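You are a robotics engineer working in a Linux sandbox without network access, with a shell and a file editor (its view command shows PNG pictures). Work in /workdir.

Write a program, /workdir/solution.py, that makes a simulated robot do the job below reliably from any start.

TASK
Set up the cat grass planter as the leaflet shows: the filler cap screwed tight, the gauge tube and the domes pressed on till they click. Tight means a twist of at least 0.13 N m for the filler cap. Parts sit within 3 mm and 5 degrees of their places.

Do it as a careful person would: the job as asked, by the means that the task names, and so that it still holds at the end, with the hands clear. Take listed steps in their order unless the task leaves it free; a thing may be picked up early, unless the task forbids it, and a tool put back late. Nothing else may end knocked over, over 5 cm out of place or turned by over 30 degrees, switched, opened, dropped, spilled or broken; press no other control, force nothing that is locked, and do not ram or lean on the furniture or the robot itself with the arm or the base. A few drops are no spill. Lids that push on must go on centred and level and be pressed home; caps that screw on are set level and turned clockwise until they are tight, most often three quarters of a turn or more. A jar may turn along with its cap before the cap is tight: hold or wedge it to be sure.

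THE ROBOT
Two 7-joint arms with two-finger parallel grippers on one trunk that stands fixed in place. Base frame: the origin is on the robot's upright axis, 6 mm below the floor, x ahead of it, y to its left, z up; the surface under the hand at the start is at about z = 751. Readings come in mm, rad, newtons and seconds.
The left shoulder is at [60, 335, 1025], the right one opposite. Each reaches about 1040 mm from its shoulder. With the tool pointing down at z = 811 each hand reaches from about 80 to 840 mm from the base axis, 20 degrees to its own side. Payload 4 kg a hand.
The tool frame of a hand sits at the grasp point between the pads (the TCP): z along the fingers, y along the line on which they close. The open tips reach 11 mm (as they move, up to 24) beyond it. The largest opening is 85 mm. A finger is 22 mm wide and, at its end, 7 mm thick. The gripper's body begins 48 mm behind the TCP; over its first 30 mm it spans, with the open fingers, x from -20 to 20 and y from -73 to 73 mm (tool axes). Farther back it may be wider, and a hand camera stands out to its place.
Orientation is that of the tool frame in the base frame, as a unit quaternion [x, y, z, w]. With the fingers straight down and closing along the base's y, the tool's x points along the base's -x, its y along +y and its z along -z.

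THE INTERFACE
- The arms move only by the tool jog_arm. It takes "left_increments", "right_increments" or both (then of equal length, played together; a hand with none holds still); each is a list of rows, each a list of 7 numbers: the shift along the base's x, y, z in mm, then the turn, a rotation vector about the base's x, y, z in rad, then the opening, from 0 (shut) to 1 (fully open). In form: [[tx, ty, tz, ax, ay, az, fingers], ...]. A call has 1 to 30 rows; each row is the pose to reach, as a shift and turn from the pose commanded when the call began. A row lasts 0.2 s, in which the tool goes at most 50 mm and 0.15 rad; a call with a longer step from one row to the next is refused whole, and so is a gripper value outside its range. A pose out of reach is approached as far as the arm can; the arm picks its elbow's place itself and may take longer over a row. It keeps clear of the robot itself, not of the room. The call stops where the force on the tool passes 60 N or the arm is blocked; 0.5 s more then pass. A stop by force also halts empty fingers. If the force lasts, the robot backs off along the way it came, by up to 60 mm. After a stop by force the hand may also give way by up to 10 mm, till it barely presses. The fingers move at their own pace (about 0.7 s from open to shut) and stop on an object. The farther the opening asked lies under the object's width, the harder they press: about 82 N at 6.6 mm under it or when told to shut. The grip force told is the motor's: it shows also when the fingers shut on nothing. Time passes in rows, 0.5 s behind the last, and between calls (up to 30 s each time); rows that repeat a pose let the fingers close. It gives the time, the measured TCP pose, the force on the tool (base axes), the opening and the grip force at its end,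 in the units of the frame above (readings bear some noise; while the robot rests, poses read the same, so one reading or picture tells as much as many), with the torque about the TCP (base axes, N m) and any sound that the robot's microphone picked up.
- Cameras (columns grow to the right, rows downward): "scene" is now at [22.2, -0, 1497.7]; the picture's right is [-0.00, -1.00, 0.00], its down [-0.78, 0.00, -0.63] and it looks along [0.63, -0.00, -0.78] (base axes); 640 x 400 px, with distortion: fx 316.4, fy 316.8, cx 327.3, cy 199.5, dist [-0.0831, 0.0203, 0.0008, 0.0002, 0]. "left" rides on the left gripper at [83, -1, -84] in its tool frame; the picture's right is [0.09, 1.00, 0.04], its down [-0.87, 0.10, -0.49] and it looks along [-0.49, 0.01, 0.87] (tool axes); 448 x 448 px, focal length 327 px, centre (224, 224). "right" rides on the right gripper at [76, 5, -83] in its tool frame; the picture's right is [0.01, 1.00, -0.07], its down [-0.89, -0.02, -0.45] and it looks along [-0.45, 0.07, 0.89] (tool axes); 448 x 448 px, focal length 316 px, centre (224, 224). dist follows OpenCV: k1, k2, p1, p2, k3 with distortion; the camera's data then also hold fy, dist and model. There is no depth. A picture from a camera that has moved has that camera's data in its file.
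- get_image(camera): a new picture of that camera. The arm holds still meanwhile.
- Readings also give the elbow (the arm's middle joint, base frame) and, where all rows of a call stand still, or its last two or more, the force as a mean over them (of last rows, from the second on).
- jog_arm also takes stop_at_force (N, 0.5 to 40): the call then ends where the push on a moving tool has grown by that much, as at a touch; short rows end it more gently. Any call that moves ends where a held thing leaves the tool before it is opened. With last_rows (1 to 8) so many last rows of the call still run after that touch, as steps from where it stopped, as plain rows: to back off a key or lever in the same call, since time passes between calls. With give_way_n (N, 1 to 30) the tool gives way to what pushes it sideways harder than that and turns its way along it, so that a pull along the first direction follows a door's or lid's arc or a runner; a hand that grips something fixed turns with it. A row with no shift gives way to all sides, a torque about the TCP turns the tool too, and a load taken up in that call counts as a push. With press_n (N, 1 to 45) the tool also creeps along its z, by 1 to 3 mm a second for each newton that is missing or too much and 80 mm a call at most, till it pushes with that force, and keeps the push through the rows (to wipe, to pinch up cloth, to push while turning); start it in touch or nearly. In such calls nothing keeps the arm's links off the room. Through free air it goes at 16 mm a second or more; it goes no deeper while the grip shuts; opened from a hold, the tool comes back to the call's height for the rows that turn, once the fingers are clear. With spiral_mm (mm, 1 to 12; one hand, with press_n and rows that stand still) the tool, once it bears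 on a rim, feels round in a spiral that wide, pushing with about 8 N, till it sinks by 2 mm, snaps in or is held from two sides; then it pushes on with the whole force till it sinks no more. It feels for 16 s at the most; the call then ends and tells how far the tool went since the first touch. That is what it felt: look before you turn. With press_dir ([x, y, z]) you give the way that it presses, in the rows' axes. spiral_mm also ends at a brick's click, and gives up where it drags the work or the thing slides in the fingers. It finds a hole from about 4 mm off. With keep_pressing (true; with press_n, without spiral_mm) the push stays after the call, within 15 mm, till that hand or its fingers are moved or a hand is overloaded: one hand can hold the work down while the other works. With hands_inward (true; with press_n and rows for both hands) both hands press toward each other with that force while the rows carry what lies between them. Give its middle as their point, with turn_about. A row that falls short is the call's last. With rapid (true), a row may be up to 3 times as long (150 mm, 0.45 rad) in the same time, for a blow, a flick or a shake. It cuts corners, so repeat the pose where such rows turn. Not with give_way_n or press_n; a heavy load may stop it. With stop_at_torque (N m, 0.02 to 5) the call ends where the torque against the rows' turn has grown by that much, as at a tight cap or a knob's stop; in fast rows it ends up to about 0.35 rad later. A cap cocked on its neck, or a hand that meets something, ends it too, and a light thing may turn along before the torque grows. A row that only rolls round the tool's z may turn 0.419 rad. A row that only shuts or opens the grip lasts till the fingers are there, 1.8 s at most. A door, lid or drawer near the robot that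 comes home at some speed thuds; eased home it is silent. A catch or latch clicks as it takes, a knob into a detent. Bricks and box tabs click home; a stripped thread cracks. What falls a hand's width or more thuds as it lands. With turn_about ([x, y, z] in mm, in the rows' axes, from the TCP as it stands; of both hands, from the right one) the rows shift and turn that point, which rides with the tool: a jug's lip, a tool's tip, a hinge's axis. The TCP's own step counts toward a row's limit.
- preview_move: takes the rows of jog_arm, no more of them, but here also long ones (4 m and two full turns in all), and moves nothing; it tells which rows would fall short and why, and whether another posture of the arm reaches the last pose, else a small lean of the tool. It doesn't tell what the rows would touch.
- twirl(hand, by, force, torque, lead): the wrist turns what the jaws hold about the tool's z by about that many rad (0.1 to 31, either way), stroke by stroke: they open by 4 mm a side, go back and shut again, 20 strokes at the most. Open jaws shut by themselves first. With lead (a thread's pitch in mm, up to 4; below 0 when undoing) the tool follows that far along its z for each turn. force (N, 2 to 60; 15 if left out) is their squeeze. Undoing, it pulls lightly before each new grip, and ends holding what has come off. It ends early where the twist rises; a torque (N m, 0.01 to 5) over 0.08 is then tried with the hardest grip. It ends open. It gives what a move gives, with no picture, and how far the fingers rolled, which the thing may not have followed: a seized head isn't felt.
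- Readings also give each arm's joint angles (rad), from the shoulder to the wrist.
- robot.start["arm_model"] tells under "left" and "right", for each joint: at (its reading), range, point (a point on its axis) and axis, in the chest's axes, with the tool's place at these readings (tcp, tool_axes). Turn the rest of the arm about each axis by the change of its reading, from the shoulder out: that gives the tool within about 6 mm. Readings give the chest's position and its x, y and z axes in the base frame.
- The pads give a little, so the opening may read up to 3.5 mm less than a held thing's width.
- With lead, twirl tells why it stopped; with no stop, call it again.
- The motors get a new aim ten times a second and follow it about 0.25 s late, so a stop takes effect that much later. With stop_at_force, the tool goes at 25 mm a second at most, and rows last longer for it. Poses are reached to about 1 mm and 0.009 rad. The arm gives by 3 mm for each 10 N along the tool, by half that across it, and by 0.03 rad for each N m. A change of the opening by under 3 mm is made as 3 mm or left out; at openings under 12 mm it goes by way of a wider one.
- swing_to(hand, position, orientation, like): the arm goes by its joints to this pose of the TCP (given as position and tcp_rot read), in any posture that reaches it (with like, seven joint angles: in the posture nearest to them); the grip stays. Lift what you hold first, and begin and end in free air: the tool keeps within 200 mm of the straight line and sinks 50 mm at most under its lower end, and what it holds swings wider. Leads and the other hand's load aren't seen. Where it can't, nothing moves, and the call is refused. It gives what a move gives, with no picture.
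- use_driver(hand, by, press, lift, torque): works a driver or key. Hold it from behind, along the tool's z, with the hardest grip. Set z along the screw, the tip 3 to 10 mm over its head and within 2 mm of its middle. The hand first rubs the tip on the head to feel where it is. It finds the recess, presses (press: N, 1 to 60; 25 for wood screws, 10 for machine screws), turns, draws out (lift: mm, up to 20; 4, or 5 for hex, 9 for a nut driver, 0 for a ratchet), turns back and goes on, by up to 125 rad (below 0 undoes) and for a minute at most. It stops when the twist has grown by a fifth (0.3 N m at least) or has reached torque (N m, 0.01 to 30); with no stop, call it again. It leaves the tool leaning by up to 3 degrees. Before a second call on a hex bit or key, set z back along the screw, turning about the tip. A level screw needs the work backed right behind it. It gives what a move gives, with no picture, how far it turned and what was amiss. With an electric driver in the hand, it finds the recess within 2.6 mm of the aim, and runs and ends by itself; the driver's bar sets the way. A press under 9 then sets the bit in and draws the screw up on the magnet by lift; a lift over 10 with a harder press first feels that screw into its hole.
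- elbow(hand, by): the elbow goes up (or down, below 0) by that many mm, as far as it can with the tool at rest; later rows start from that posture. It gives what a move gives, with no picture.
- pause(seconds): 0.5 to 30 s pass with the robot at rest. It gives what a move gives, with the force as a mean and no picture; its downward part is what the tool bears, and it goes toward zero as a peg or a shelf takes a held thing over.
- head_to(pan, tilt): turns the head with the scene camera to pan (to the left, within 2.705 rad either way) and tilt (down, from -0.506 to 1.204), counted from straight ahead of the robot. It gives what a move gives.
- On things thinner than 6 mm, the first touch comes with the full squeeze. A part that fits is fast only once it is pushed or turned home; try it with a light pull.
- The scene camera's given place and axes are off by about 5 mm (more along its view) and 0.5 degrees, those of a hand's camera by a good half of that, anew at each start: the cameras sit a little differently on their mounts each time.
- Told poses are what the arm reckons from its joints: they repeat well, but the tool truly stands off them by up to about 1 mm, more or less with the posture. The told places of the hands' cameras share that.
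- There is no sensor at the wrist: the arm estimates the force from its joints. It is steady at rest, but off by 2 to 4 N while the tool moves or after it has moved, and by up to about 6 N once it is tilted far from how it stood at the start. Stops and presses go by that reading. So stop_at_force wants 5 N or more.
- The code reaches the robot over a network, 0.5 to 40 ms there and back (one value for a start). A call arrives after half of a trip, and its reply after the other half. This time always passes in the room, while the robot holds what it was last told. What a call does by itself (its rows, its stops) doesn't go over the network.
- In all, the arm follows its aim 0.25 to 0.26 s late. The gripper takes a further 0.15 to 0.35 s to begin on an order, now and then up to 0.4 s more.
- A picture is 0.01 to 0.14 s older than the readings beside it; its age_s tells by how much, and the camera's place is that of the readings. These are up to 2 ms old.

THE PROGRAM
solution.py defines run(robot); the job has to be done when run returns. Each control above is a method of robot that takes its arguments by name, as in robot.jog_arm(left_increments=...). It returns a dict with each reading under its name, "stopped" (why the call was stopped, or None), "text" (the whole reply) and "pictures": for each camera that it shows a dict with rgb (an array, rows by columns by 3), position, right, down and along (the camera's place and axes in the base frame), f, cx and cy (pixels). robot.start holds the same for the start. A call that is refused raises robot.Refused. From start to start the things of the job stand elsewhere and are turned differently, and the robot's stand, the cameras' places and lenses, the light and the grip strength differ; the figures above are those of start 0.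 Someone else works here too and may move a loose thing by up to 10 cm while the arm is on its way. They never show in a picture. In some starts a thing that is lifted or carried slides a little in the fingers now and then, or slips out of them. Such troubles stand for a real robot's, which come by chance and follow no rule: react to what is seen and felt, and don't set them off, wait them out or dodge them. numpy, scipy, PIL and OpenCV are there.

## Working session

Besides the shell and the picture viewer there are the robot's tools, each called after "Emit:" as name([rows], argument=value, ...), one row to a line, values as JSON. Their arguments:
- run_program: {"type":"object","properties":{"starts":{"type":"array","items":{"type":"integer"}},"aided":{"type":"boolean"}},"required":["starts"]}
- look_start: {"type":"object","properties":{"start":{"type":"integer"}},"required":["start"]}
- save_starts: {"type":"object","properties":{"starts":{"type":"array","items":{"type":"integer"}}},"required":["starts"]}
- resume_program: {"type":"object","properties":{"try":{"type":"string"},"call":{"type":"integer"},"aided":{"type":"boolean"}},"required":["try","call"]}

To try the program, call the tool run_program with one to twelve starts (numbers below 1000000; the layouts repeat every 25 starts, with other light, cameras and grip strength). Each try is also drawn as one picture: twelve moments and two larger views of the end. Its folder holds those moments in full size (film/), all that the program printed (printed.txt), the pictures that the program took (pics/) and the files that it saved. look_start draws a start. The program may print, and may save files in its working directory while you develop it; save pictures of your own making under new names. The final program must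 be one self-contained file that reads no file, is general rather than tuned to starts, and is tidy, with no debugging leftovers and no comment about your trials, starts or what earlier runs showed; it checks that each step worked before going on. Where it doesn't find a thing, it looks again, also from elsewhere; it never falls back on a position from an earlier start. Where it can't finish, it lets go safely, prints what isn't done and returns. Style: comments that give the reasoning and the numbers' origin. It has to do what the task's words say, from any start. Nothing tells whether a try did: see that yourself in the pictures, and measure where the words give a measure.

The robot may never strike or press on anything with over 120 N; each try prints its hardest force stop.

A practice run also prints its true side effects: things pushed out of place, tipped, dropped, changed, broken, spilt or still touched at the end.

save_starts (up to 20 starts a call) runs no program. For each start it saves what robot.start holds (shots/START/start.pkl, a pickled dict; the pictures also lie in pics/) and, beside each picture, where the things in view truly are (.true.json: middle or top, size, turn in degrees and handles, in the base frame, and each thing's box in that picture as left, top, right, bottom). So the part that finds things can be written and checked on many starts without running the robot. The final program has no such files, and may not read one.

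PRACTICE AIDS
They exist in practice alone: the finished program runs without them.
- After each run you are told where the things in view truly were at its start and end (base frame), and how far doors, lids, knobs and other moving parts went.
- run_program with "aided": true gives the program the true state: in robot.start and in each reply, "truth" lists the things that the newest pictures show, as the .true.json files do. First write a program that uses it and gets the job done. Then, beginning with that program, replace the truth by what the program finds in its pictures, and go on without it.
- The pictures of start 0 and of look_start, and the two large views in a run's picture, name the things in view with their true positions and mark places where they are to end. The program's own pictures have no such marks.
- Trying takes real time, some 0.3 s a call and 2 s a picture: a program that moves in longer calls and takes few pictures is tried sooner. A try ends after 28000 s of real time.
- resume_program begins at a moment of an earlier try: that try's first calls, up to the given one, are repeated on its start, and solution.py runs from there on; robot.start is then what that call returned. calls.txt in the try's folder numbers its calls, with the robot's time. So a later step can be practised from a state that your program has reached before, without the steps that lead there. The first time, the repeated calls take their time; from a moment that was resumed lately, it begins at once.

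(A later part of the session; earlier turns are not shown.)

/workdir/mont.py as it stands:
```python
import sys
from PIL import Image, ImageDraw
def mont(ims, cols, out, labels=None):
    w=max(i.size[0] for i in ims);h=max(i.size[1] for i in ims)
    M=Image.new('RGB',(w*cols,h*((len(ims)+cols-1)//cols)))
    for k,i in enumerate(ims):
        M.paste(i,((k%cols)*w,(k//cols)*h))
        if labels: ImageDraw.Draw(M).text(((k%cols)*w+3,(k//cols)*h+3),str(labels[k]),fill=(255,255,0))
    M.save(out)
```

View /workdir/pics/m0.png

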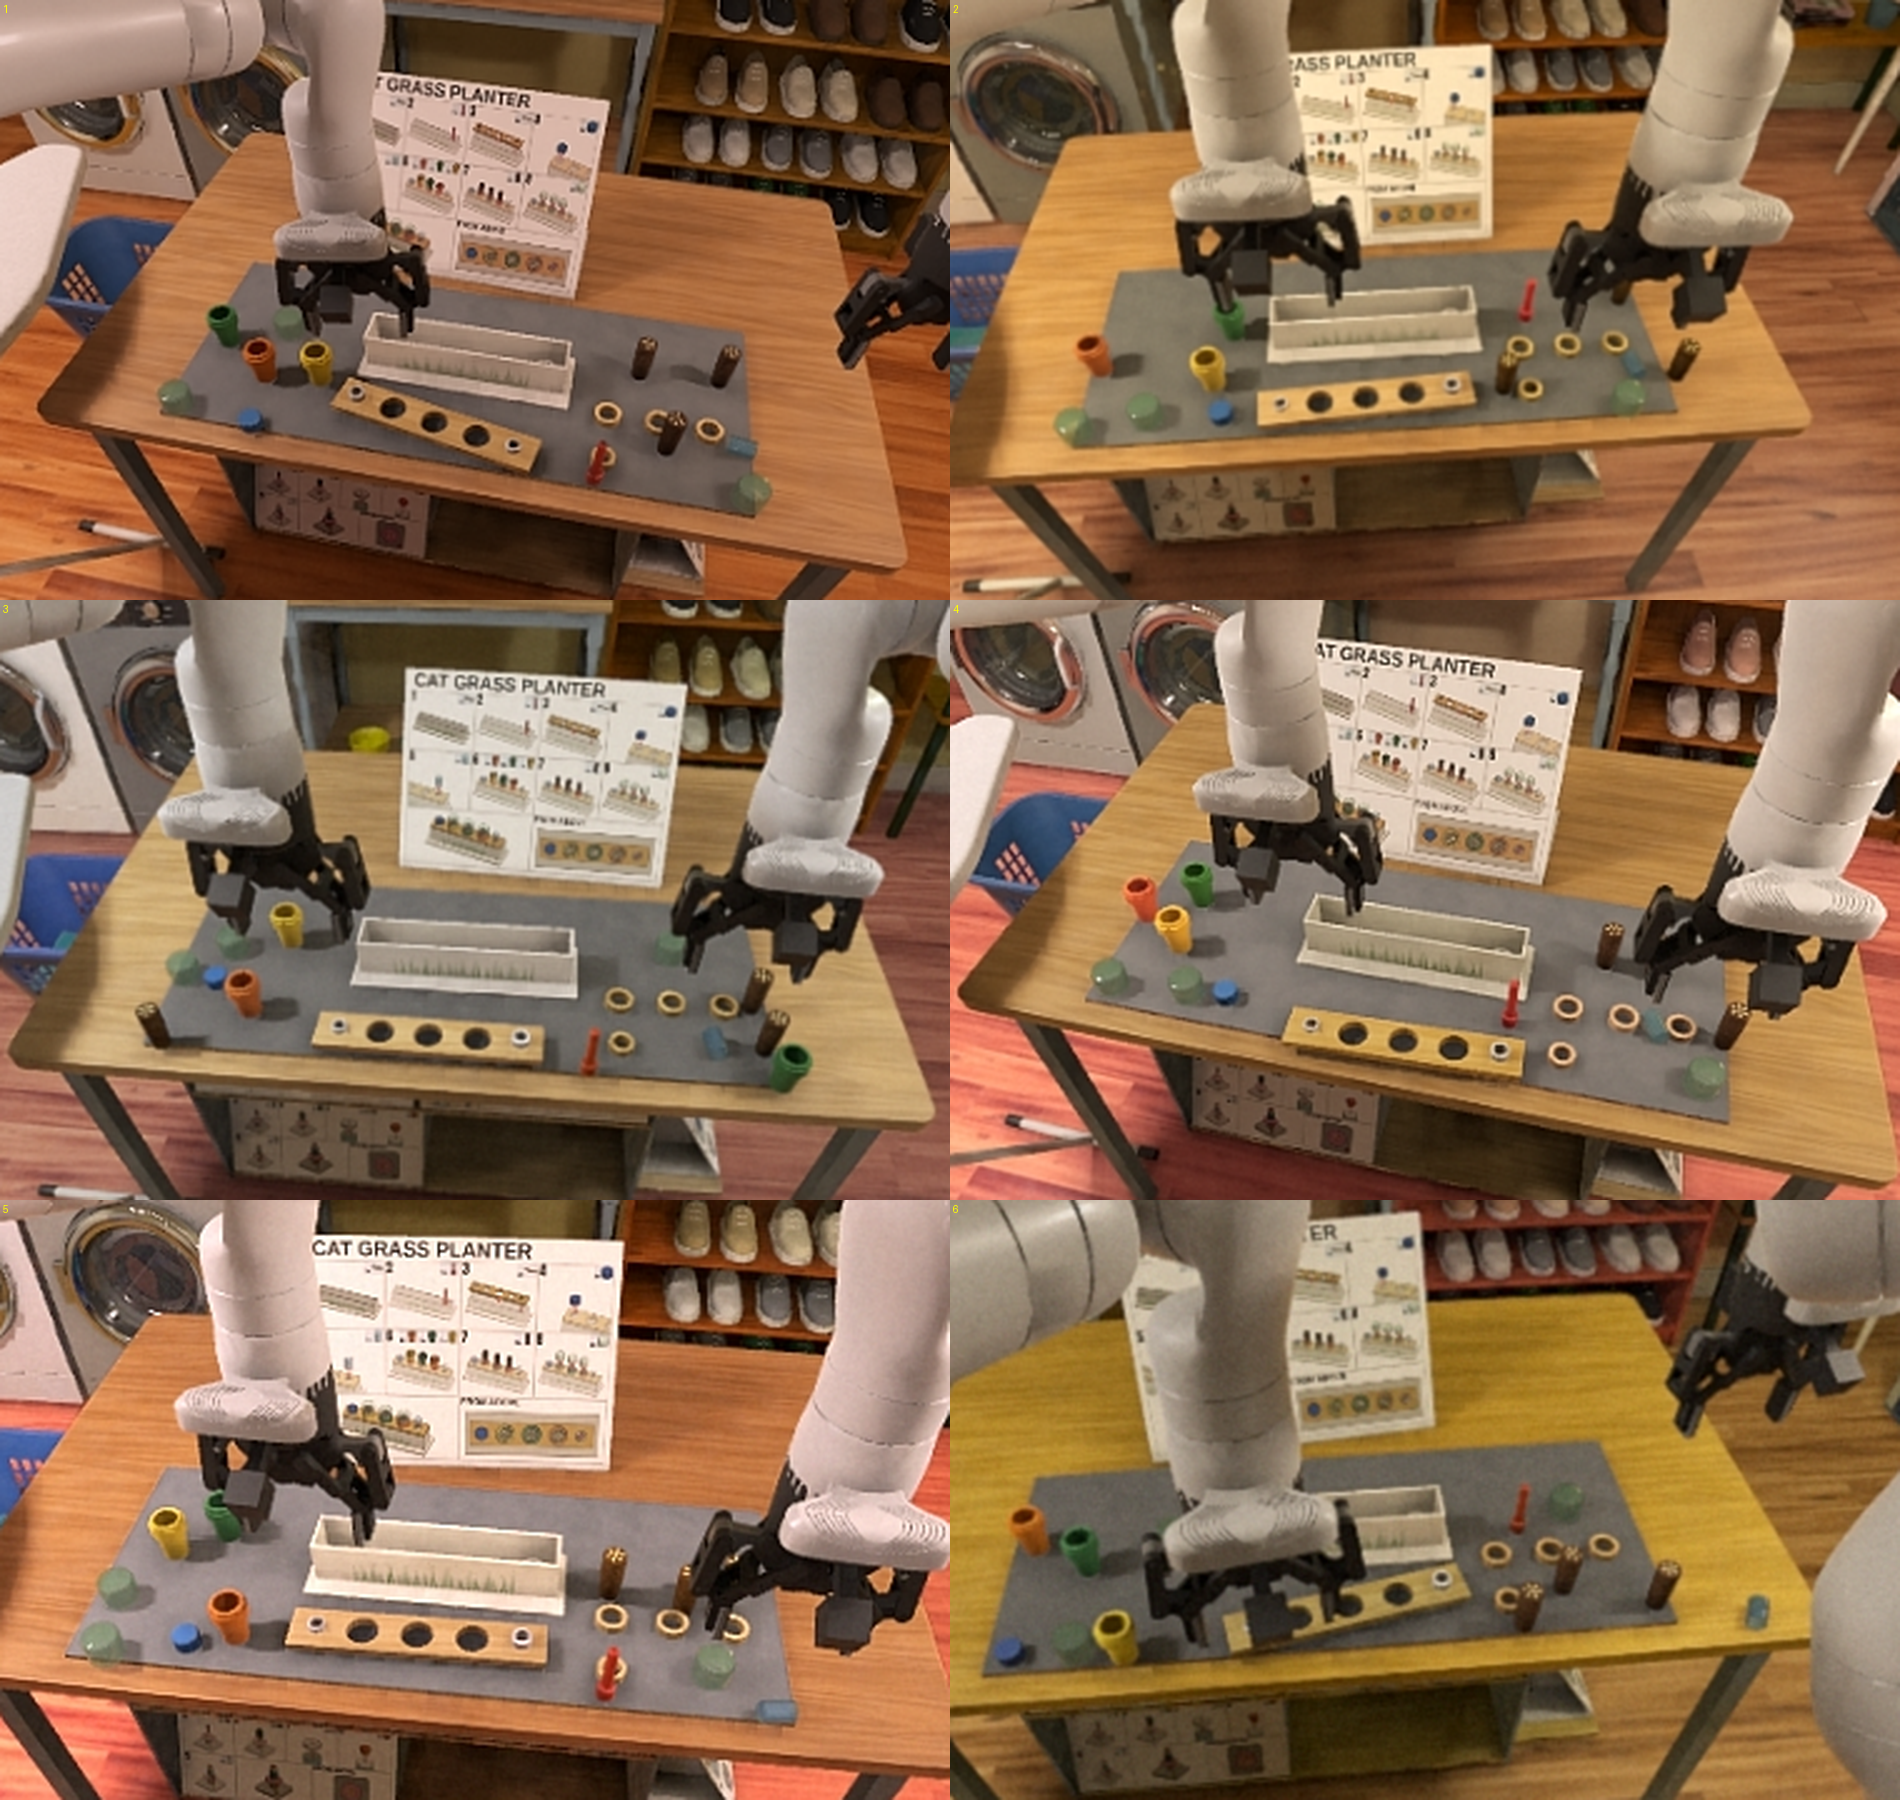

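View /workdir/pics/m1.png

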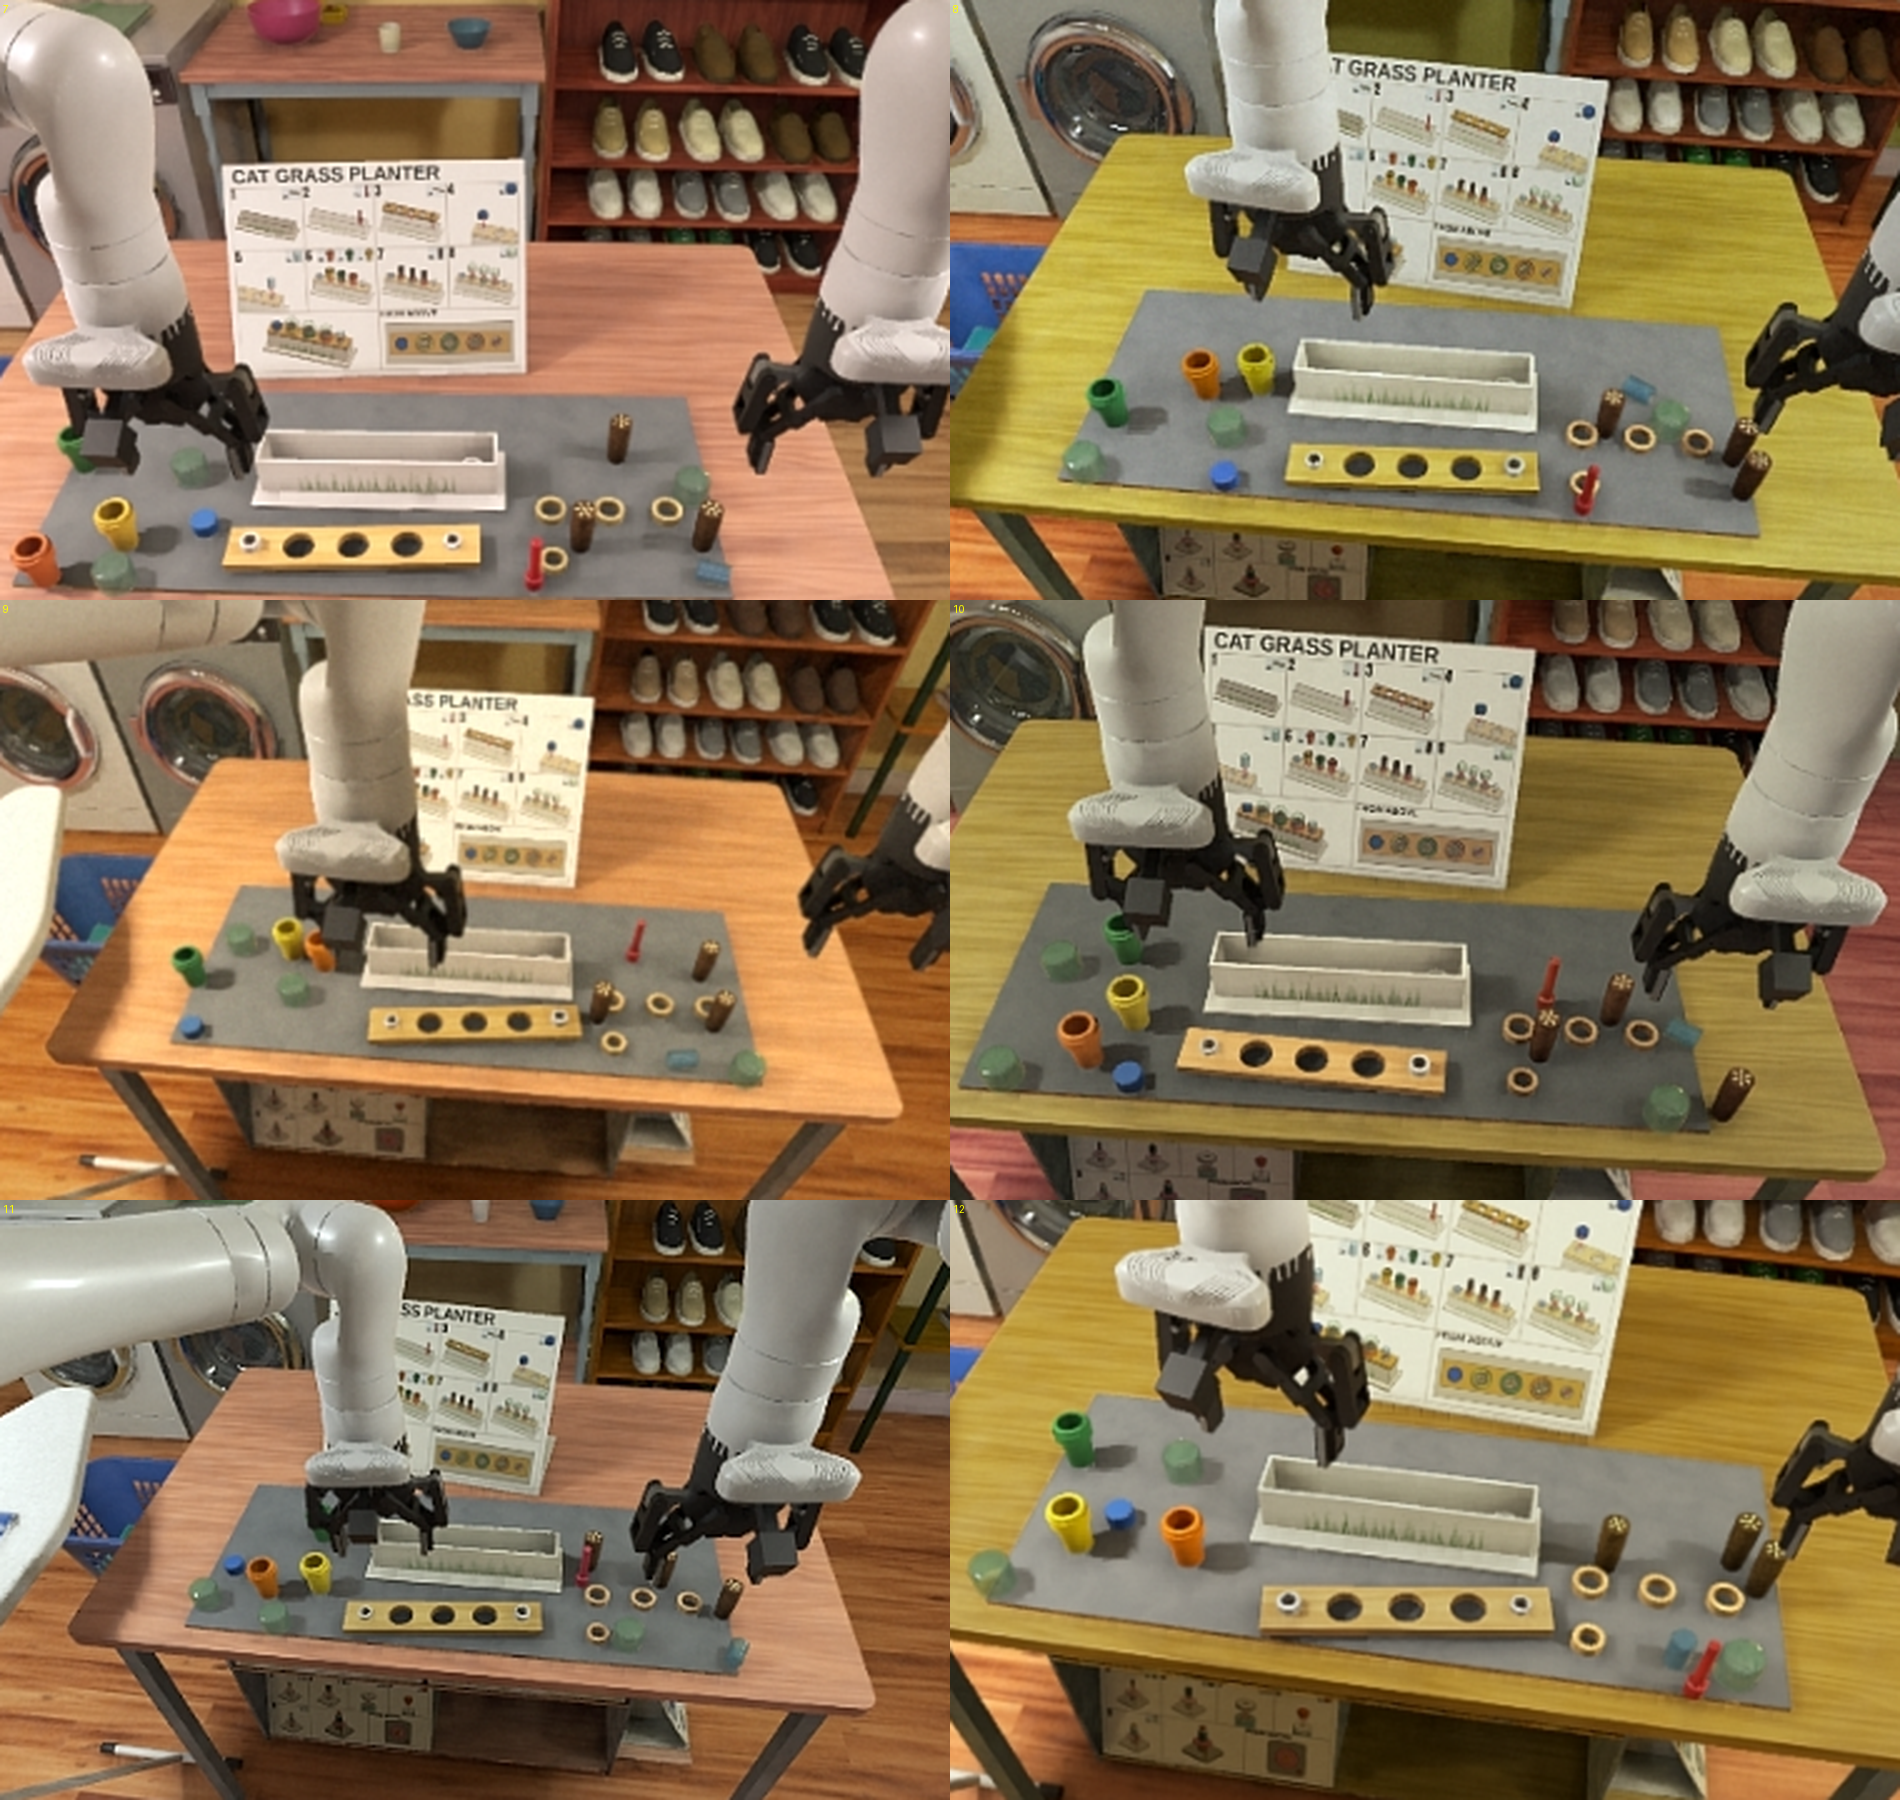

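```bash
cd /workdir; cat > tr.py <<'E'
import json,glob,numpy as np
def truth(s):
    out=[]
    for c in ['scene','left','right']:
        for t in json.load(open(f'shots/{s}/pics/000_{c}.true.json'))['things']:
            if not any(o['name']==t['name'] and o['centre']==t['centre'] for o in out): out.append(t)
    return out
E
python3 -c "
from tr import *
for s in range(27):
    T=truth(s)
    b=[t for t in T if 'board' in t['name']][0]; tr=[t for t in T if 'trough' in t['name']][0]
    print(s,len(T),'board',b['centre'],b['yaw'],b['foot_top_z'],'trough',tr['centre'][:2],tr['yaw'])
    sh={'level float':'F','bamboo deck':'DECK','seed pot':'P','seeded peat pellet':'p','filler cap':'C','gauge tube':'G','sprouting dome':'D'}
    L=[]
    for t in sorted(T,key=lambda t:t['name']):
        if t['name'] in sh:
            n=sh[t['name']]
            L.append(f\"{n}({t['centre'][0]:.0f},{t['centre'][1]:.0f},{t['foot_top_z'][0]-tr['foot_top_z'][0]:.0f}\"+(f\" y{t['yaw']:.0f}\" if n in('DECK','G') else '')+(f\" T{t['tilt']}\" if t['tilt'] else '')+')')
    print('    ',' '.join(L))
"

```

```text
0 15 board [660.0, 32.0, 761.0] -92.0 [751.0, 771.0] trough [660.0, 32.0] -92.0
     DECK(534,10,0 y-88) C(575,328,0) G(665,-227,-4 y173 T90) F(497,163,0) P(521,217,0) P(678,333,0) P(533,302,0) p(677,-172,0) p(658,-295,0) p(539,-324,0) D(711,409,0) D(529,426,0) D(646,-362,0)
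1 15 board [701.0, 3.0, 762.0] -101.0 [752.0, 772.0] trough [701.0, 3.0] -101.0
     DECK(586,47,0 y-112) C(592,300,0) G(554,-366,0 y72 T90) F(508,-164,0) P(678,216,0) P(754,367,0) P(683,297,0) p(693,-251,0) p(679,-366,0) p(557,-267,0) D(777,278,0) D(626,412,0) D(480,-361,0)
2 15 board [697.0, 2.0, 751.0] -89.0 [741.0, 761.0] trough [697.0, 2.0] -89.0
     DECK(567,15,0 y95) C(557,211,0) G(608,-364,0 y-171 T90) F(718,-228,0) P(614,228,0) P(707,209,0) P(648,395,0) p(584,-175,0) p(603,-428,-8) p(748,-379,0) D(559,312,0) D(540,404,0) D(550,-339,0)
3 15 board [753.0, 131.0, 762.0] -87.0 [752.0, 772.0] trough [753.0, 131.0] -87.0
     DECK(611,158,0 y93) C(678,470,0) G(654,-204,0 y21 T90) F(596,-46,0) P(772,391,0) P(609,-285,0) P(635,406,0) p(563,502,0) p(730,-258,0) p(659,-269,0) D(685,520,0) D(745,470,0) D(819,-152,0)
4 15 board [700.0, 144.0, 765.0] -92.0 [755.0, 775.0] trough [700.0, 144.0] -92.0
     DECK(545,130,0 y90) C(584,373,0) G(627,-171,0 y-159 T90) F(610,7,0) P(661,469,0) P(754,472,0) P(710,539,0) p(734,-108,0) p(723,-173,0) p(625,-256,0) D(582,425,0) D(577,531,0) D(559,-226,0)
5 15 board [716.0, 166.0, 758.0] -87.0 [748.0, 768.0] trough [716.0, 166.0] -87.0
     DECK(607,168,0 y94) C(564,428,0) G(572,-228,0 y102 T90) F(573,-47,0) P(702,499,0) P(744,444,0) P(585,376,0) p(722,-41,0) p(732,-180,0) p(710,-129,0) D(618,537,0) D(534,515,0) D(619,-162,0)Traceback (most recent call last):
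  File "<string>", line 5, in <module>
    b=[t for t in T if 'board' in t['name']][0]; tr=[t for t in T if 'trough' in t['name']][0]
      ~~~~~~~~~~~~~~~~~~~~~~~~~~~~~~~~~~~~~~^^^
IndexError: list index out of range
```

```bash
cd /workdir; python3 -c "
from tr import *
for s in range(6,28):
    T=truth(s)
    tr=[t for t in T if 'trough' in t['name']][0]
    print(s,len(T),'trough',tr['centre'][:2],tr['yaw'],tr['foot_top_z'][0],end=' ')
    sh={'level float':'F','bamboo deck':'DECK','seed pot':'P','seeded peat pellet':'p','filler cap':'C','gauge tube':'G','sprouting dome':'D'}
    L=[]
    for t in sorted(T,key=lambda t:t['name']):
        if t['name'] in sh:
            n=sh[t['name']]
            dz=t['foot_top_z'][0]-tr['foot_top_z'][0]
            L.append(f\"{n}({t['centre'][0]:.0f},{t['centre'][1]:.0f}\"+(f',{dz:.0f}' if dz else '')+(f\" y{t['yaw']:.0f}\" if n in('DECK','G') else '')+(f\" T{t['tilt']}\" if t['tilt'] else '')+')')
    print(' '.join(L))
"

```

```text
6 14 trough [710.0, -134.0] -99.0 761.0 DECK(586,-132 y93) C(623,261) G(465,-610,-14 y-126 T90) F(670,-379) P(593,132) P(740,170) P(795,236) p(519,-329) p(510,-496) p(560,-397) D(612,187) D(757,59) D(689,-454)
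7 15 trough [735.0, 162.0] -89.0 745.0 DECK(618,178 y-86) C(649,363) G(600,-230 y77 T90) F(586,-29) P(621,453) P(743,551) P(564,527) p(642,-83) p(787,-135) p(648,-226) D(732,405) D(565,442) D(729,-223)
8 15 trough [657.0, 205.0] -80.0 745.0 DECK(536,174 y103) C(471,383) G(732,-70 y-113 T90) F(542,-26) P(620,400) P(520,554) P(593,463) p(662,-36) p(613,-204) p(659,-191) D(535,408) D(441,548) D(689,-111)
9 15 trough [697.0, 127.0] -85.0 751.0 DECK(587,99 y101) C(517,492) G(574,-185 y-78 T90) F(763,-117) P(686,399) P(608,529) P(671,343) p(635,-69) p(647,-233) p(742,-219) D(604,368) D(689,485) D(570,-270)
10 15 trough [698.0, 94.0] -89.0 744.0 DECK(579,112 y88) C(544,309) G(657,-303 y61 T90) F(694,-149) P(630,325) P(731,359) P(572,363) p(619,-139) p(562,-336,-8) p(679,-224) D(704,435) D(538,451) D(549,-268)
11 15 trough [744.0, 11.0] -97.0 756.0 DECK(623,44 y88) C(744,384) G(549,-374 y152 T90) F(699,-172) P(700,239) P(817,250) P(692,320) p(734,-188) p(695,-295) p(630,-377) D(626,295) D(677,413) D(583,-223)
12 15 trough [672.0, 290.0] -76.0 751.0 DECK(559,234 y-67) C(563,576) G(618,-31 y-42) F(587,-55) P(514,599) P(627,673) P(545,478) p(708,66) p(767,-60) p(739,-90) D(657,550) D(433,649) D(625,-90)
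13 15 trough [702.0, 115.0] -83.0 758.0 DECK(571,97 y91) C(709,444) G(600,-297 y-27 T90) F(617,-81) P(530,296) P(601,462) P(703,331) p(774,-83) p(784,-162) p(638,-182) D(547,421) D(536,494) D(780,-255)
14 15 trough [735.0, 111.0] -91.0 746.0 DECK(577,140 y-99) C(605,476) G(574,-152 y-71 T90) F(700,-147) P(742,455) P(790,366) P(712,342) p(725,-81) p(626,-156) p(737,-286) D(556,390,-10 T14) D(756,519) D(584,-231)
15 15 trough [678.0, 162.0] -80.0 758.0 DECK(550,135 y100) C(473,398) G(629,-155 y-43 T90) F(624,-86) P(620,534) P(579,436) P(592,340) p(740,-20) p(701,-155) p(746,-261,-8) D(559,507) D(471,498) D(599,-231)
16 15 trough [723.0, 123.0] -94.0 757.0 DECK(573,164 y-82) C(652,530) G(588,-164 y-102) F(551,-112) P(677,393) P(720,510) P(764,356) p(722,-68) p(689,-149) p(722,-233) D(591,451) D(784,415) D(684,-269)
17 15 trough [745.0, 113.0] -91.0 750.0 DECK(617,100 y99) C(741,348) G(768,-221 y-54 T90) F(582,-74) P(722,503) P(685,315) P(736,442) p(580,-115) p(711,-200) p(673,-264) D(612,411) D(604,329) D(613,-316,-10 T12)
18 15 trough [701.0, -71.0] -103.0 761.0 DECK(590,-31 y71) C(781,213) G(666,-434 y16 T90) F(593,-230) P(718,214) P(642,313) P(829,280) p(477,-297) p(671,-378) p(465,-415) D(761,310) D(601,173) D(524,-296)
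19 15 trough [709.0, 94.0] -92.0 760.0 DECK(594,88 y84) C(752,334) G(590,-299 y146 T90) F(602,-148) P(721,464) P(680,396) P(577,310) p(723,-141) p(729,-250) p(689,-169) D(552,400) D(598,474) D(561,-233)Traceback (most recent call last):
  File "<string>", line 5, in <module>
    tr=[t for t in T if 'trough' in t['name']][0]
       ~~~~~~~~~~~~~~~~~~~~~~~~~~~~~~~~~~~~~~~^^^
IndexError: list index out of range
```

```bash
cd /workdir; python3 -c "
from tr import *
for s in range(20,28):
    T=truth(s)
    tr=[t for t in T if 'trough' in t['name']]
    z0=[t for t in T if 'deck' in t['name']][0]['foot_top_z'][0]
    print(s,len(T),'trough',[(t['centre'][:2],t['yaw']) for t in tr],z0,end=' ')
    sh={'level float':'F','bamboo deck':'DECK','seed pot':'P','seeded peat pellet':'p','filler cap':'C','gauge tube':'G','sprouting dome':'D'}
    L=[]
    for t in sorted(T,key=lambda t:t['name']):
        if t['name'] in sh:
            n=sh[t['name']]
            dz=t['foot_top_z'][0]-z0
            L.append(f\"{n}({t['centre'][0]:.0f},{t['centre'][1]:.0f}\"+(f',{dz:.0f}' if dz else '')+(f\" y{t['yaw']:.0f}\" if n in('DECK','G') else '')+(f\" T{t['tilt']}\" if t['tilt'] else '')+')')
    print(' '.join(L))
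"
cat > solution.py <<'E'
import numpy as np, pickle
from scipy.spatial.transform import Rotation as Rot
def run(robot):
    st=robot.start
    cur={'left':(np.array(st['left_position']),Rot.from_quat(st['left_tcp_rot'])),'right':(np.array(st['right_position']),Rot.from_quat(st['right_tcp_rot']))}
    D=Rot.from_quat([0,1,0,0])
    n=[0]
    def go(h,p,R,g=1):
        p0,R0=cur[h]; p=np.array(p,float)
        d=p-p0; w=(R*R0.inv()).as_rotvec()
        N=int(max(np.linalg.norm(d)/40,np.linalg.norm(w)/0.14))+1
        r=robot.jog_arm(**{h+'_increments':[[*(d*k/N),*(w*k/N),g] for k in range(1,N+1)]})
        cur[h]=(p,R)
        if n[0]==0: print(r['text'], r.keys(), r['pictures'].keys())
        n[0]+=1
        print(h,p,r[h+'_position'],r['stopped'])
        return r
    def pic(h):
        r=robot.get_image(camera=h)
    def Y(a): return Rot.from_euler('y',a,degrees=True)
    go('right',[480,-300,1050],D)
    go('left',[640,20,1000],Y(-25)*D); pic('left')
    go('left',[760,20,1000],Y(-30)*D); pic('left')
    go('left',[780,80,950],Y(-30)*D); pic('left')
    go('left',[780,-40,950],Y(-30)*D); pic('left')
    go('left',[780,-40,900],Y(-30)*D); pic('left')
    go('left',[780,80,900],Y(-30)*D); pic('left')
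    go('left',[700,32,960],Y(10)*D); pic('left')
    go('left',[700,-70,880],Y(10)*D); pic('left')
    go('left',[700,130,880],Y(10)*D); pic('left')
    go('left',[540,120,880],D); pic('left')
    go('left',[540,-90,880],D); pic('left')
    go('left',[500,200,880],D); pic('left')
    go('left',[540,330,880],D); pic('left')
    go('right',[660,-230,880],D); pic('right')
    go('right',[620,-330,880],D); pic('right')
    pic('scene')
E
```

```text
20 13 trough [] 748.0 DECK(576,-124 y90) C(553,101,-10 T22) G(680,-509 y72 T90) F(719,-304) P(722,112) P(701,269) P(791,211) p(717,-381) p(606,-488) p(533,-518,-8) D(573,165) D(597,312,-8 T15) D(526,-434)
21 15 trough [([645.0, 256.0], -80.0)] 762.0 DECK(505,245 y103) C(612,602) G(694,-106,-2 y164 T90) F(514,27) P(605,521) P(501,639) P(456,430) p(660,31) p(691,-3) p(630,-74) D(553,468) D(459,583) D(566,-24)
22 15 trough [([661.0, 164.0], -82.0)] 746.0 DECK(525,184 y-86) C(512,371) G(646,-230 y47 T90) F(552,-28) P(520,456) P(465,439) P(632,445) p(611,-62) p(613,-109) p(570,-145) D(625,511) D(473,510) D(764,-183)
23 15 trough [([661.0, 75.0], -92.0)] 750.0 DECK(540,66 y93) C(530,431) G(660,-304 y-52 T90) F(506,-102) P(597,315) P(694,425) P(704,329) p(664,-182) p(660,-255) p(549,-208) D(521,323) D(657,501,-9 T13) D(584,-310)
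24 15 trough [([637.0, 279.0], -81.0)] 750.0 DECK(501,262 y-64) C(462,602) G(669,-3 y-92 T90) F(517,-3) P(524,638) P(602,489) P(585,677) p(590,41) p(553,-37) p(559,-99) D(604,618) D(465,534) D(751,-100)
25 15 trough [([660.0, 32.0], -92.0)] 759.0 DECK(534,10 y-88) C(575,328) G(662,-227,-3 y173 T90) F(497,163) P(521,217) P(678,333) P(533,302) p(677,-172) p(658,-295) p(539,-324) D(711,409) D(529,426) D(646,-362)
26 15 trough [([701.0, 3.0], -101.0)] 760.0 DECK(586,47 y-112) C(592,300) G(554,-366 y72 T90) F(508,-164) P(678,216) P(754,367) P(683,297) p(693,-251) p(679,-366) p(557,-267) D(777,278) D(626,412) D(480,-361)
27 15 trough [([697.0, 2.0], -89.0)] 749.0 DECK(567,15 y95) C(557,211) G(609,-364 y-171 T90) F(718,-228) P(614,228) P(707,209) P(648,395) p(584,-175) p(603,-428,-8) p(748,-379) D(559,312) D(540,404) D(550,-339)
```

Emit:
run_program(starts=[0])

```text
start 0: the program ran to its end; ended at 29 s after 32 calls; force stops 0; side effects: none; picture: runs/004_start0/film.png
truly, at the start (base frame, mm): level float middle [497.0, 163.0, 799.0], turned 62.0 degrees; bamboo deck middle [534.0, 10.0, 774.0], turned -88.0 degrees; seed pot middle [521.0, 217.0, 789.0], turned 97.0 degrees; seeded peat pellet middle [677.0, -172.0, 793.0], turned -107.0 degrees; seed pot middle [678.0, 333.0, 789.0], turned -117.0 degrees; seeded peat pellet middle [658.0, -295.0, 793.0], turned -20.0 degrees; seed pot middle [533.0, 302.0, 789.0], turned -82.0 degrees; seeded peat pellet middle [539.0, -324.0, 793.0], turned -22.0 degrees; filler cap middle [575.0, 328.0, 768.0], turned -110.0 degrees; gauge tube middle [665.0, -227.0, 772.0], turned 173.0 degrees; sprouting dome middle [711.0, 409.0, 777.0], turned 106.0 degrees; sprouting dome middle [529.0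, 426.0, 777.0], turned -38.0 degrees; sprouting dome middle [646.0, -362.0, 777.0], turned 150.0 degrees; grass trough middle [660.0, 32.0, 790.0], turned -92.0 degrees; planter work board middle [660.0, 32.0, 761.0], turned -92.0 degrees
truly, at the end (base frame, mm): level float middle [497.0, 163.0, 799.0], turned 62.0 degrees; bamboo deck middle [534.0, 10.0, 774.0], turned -88.0 degrees; seed pot middle [521.0, 217.0, 789.0], turned 97.0 degrees; seeded peat pellet middle [677.0, -172.0, 793.0], turned -107.0 degrees; seed pot middle [678.0, 333.0, 789.0], turned -117.0 degrees; seeded peat pellet middle [658.0, -295.0, 793.0], turned -20.0 degrees; seed pot middle [533.0, 302.0, 789.0], turned -82.0 degrees; seeded peat pellet middle [539.0, -324.0, 793.0], turned -22.0 degrees; filler cap middle [575.0, 328.0, 768.0], turned -110.0 degrees; gauge tube middle [665.0, -227.0, 772.0], turned 173.0 degrees; sprouting dome middle [711.0, 409.0, 777.0], turned 106.0 degrees; sprouting dome middle [529.0, 426.0, 777.0], turned -38.0 degrees; sprouting dome middle [646.0, -362.0, 777.0], turned 150.0 degrees; grass trough middle [660.0, 32.0, 790.0], turned -92.0 degrees; planter work board middle [660.0, 32.0, 761.0], turned -92.0 degrees; planter leaflet middle [967.0, -92.0, 884.0], turned -93.0 degrees
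clock: 0.9
left_position: [437.2, 140.3, 1105.1]
left_tcp_rot: [0.0, 1.0, 0.0, 0.0]
left_contact_force: [0.1, -0.1, 0.0]
left_torque: [0.05, 0.01, -0.02]
left_finger_gap: 85.2
left_gripper_force: 0.1
left_joint angles: [0.072, 0.309, -0.559, 1.349, 0.161, 1.529, 2.527]
left_elbow: [184.9, 327.3, 1426.9]
right_position: [480.1, -300.0, 1049.7]
right_tcp_rot: [-0.001, 1.0, 0.001, 0.001]
right_contact_force: [2.3, -0.4, 2.2]
right_torque: [0.2, 0.25, 0.1]
right_finger_gap: 85.2
right_gripper_force: 0.1
right_joint angles: [-0.686, 0.543, -1.239, 1.496, 0.511, 1.466, 2.585]
right_elbow: [218.1, -471.9, 1387.8]
right joints allow a turn about the tool's z of: [6.109, -1.047]
chest position: [0.0, -0.1, 1024.7]
chest axes: [[1.0, 0.0, 0.0], [0.0, 1.0, 0.0], [0.0, 0.0, 1.0]]
head pan, tilt: [-0.002, 0.892] dict_keys(['stopped', 'text', 'clock', 'left_position', 'left_tcp_rot', 'left_contact_force', 'left_torque', 'left_finger_gap', 'left_gripper_force', 'left_joint angles', 'left_elbow', 'right_position', 'right_tcp_rot', 'right_contact_force', 'right_torque', 'right_finger_gap', 'right_gripper_force', 'right_joint angles', 'right_elbow', "right joints allow a turn about the tool's z of", 'chest position', 'chest axes', 'head pan, tilt', 'pictures']) dict_keys([])
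right [ 480. -300. 1050.] [480.1, -300.0, 1049.7] None
left [ 640.   20. 1000.] [640.3, 20.8, 1001.2] None
left [ 760.   20. 1000.] [760.3, 20.1, 1000.1] None
left [780.  80. 950.] [780.1, 80.0, 950.0] None
left [780. -40. 950.] [780.9, -39.1, 950.4] None
left [780. -40. 900.] [779.9, -40.0, 900.0] None
left [780.  80. 900.] [779.6, 79.9, 900.0] None
left [700.  32. 960.] [728.5, 49.6, 937.5] None
left [700. -70. 880.] [725.9, 25.3, 917.0] None
left [700. 130. 880.] [725.8, 224.6, 917.3] None
left [540. 120. 880.] [565.8, 215.2, 917.0] None
left [540. -90. 880.] [566.2, 5.3, 916.6] None
left [500. 200. 880.] [525.1, 295.3, 917.3] None
left [540. 330. 880.] [566.2, 425.8, 917.6] None
right [ 660. -230.  880.] [659.9, -230.3, 879.1] None
right [ 620. -330.  880.] [620.1, -329.9, 879.8] None
```

```bash
cd /workdir; ls runs/004_start0 runs/004_start0/pics; cat runs/004_start0/calls.txt | head -40; python3 -c "
from mont import *
import glob
f=sorted(glob.glob('runs/004_start0/pics/*left.png'))
print(f)
mont([Image.open(x).resize((896,896),Image.LANCZOS) for x in [f[2],f[3],f[4],f[5]]],2,'pics/a.png')
"
```

```text
runs/004_start0:
calls.txt
film
film.png
pics
printed.txt
solution.py

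runs/004_start0/pics:
000_left.json
000_left.png
000_right.json
000_right.png
000_scene.json
000_scene.png
003_left.json
003_left.png
006_left.json
006_left.png
008_left.json
008_left.png
010_left.json
010_left.png
013_left.json
013_left.png
015_left.json
015_left.png
017_left.json
017_left.png
020_left.json
020_left.png
022_left.json
022_left.png
024_left.json
024_left.png
027_left.json
027_left.png
029_left.json
029_left.png
031_left.json
031_left.png
034_right.json
034_right.png
036_right.json
036_right.png
037_scene.json
037_scene.png
1 0.9 s jog_arm
2 3.6 s jog_arm
3 3.6 s get_image
4 5.7 s jog_arm
5 5.7 s get_image
6 7.0 s jog_arm
7 7.0 s get_image
8 9.1 s jog_arm
9 9.1 s get_image
10 10.8 s jog_arm
11 10.8 s get_image
12 12.2 s jog_arm
13 12.2 s get_image
14 14.2 s jog_arm
15 14.3 s get_image
16 16.1 s jog_arm
17 16.2 s get_image
18 18.2 s jog_arm
19 18.2 s get_image
20 19.9 s jog_arm
21 19.9 s get_image
22 21.7 s jog_arm
23 21.7 s get_image
24 23.8 s jog_arm
25 23.8 s get_image
26 25.1 s jog_arm
27 25.1 s get_image
28 27.2 s jog_arm
29 27.2 s get_image
30 29.1 s jog_arm
31 29.1 s get_image
32 29.1 s get_image
['runs/004_start0/pics/000_left.png', 'runs/004_start0/pics/003_left.png', 'runs/004_start0/pics/006_left.png', 'runs/004_start0/pics/008_left.png', 'runs/004_start0/pics/010_left.png', 'runs/004_start0/pics/013_left.png', 'runs/004_start0/pics/015_left.png', 'runs/004_start0/pics/017_left.png', 'runs/004_start0/pics/020_left.png', 'runs/004_start0/pics/022_left.png', 'runs/004_start0/pics/024_left.png', 'runs/004_start0/pics/027_left.png', 'runs/004_start0/pics/029_left.png', 'runs/004_start0/pics/031_left.png']
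```

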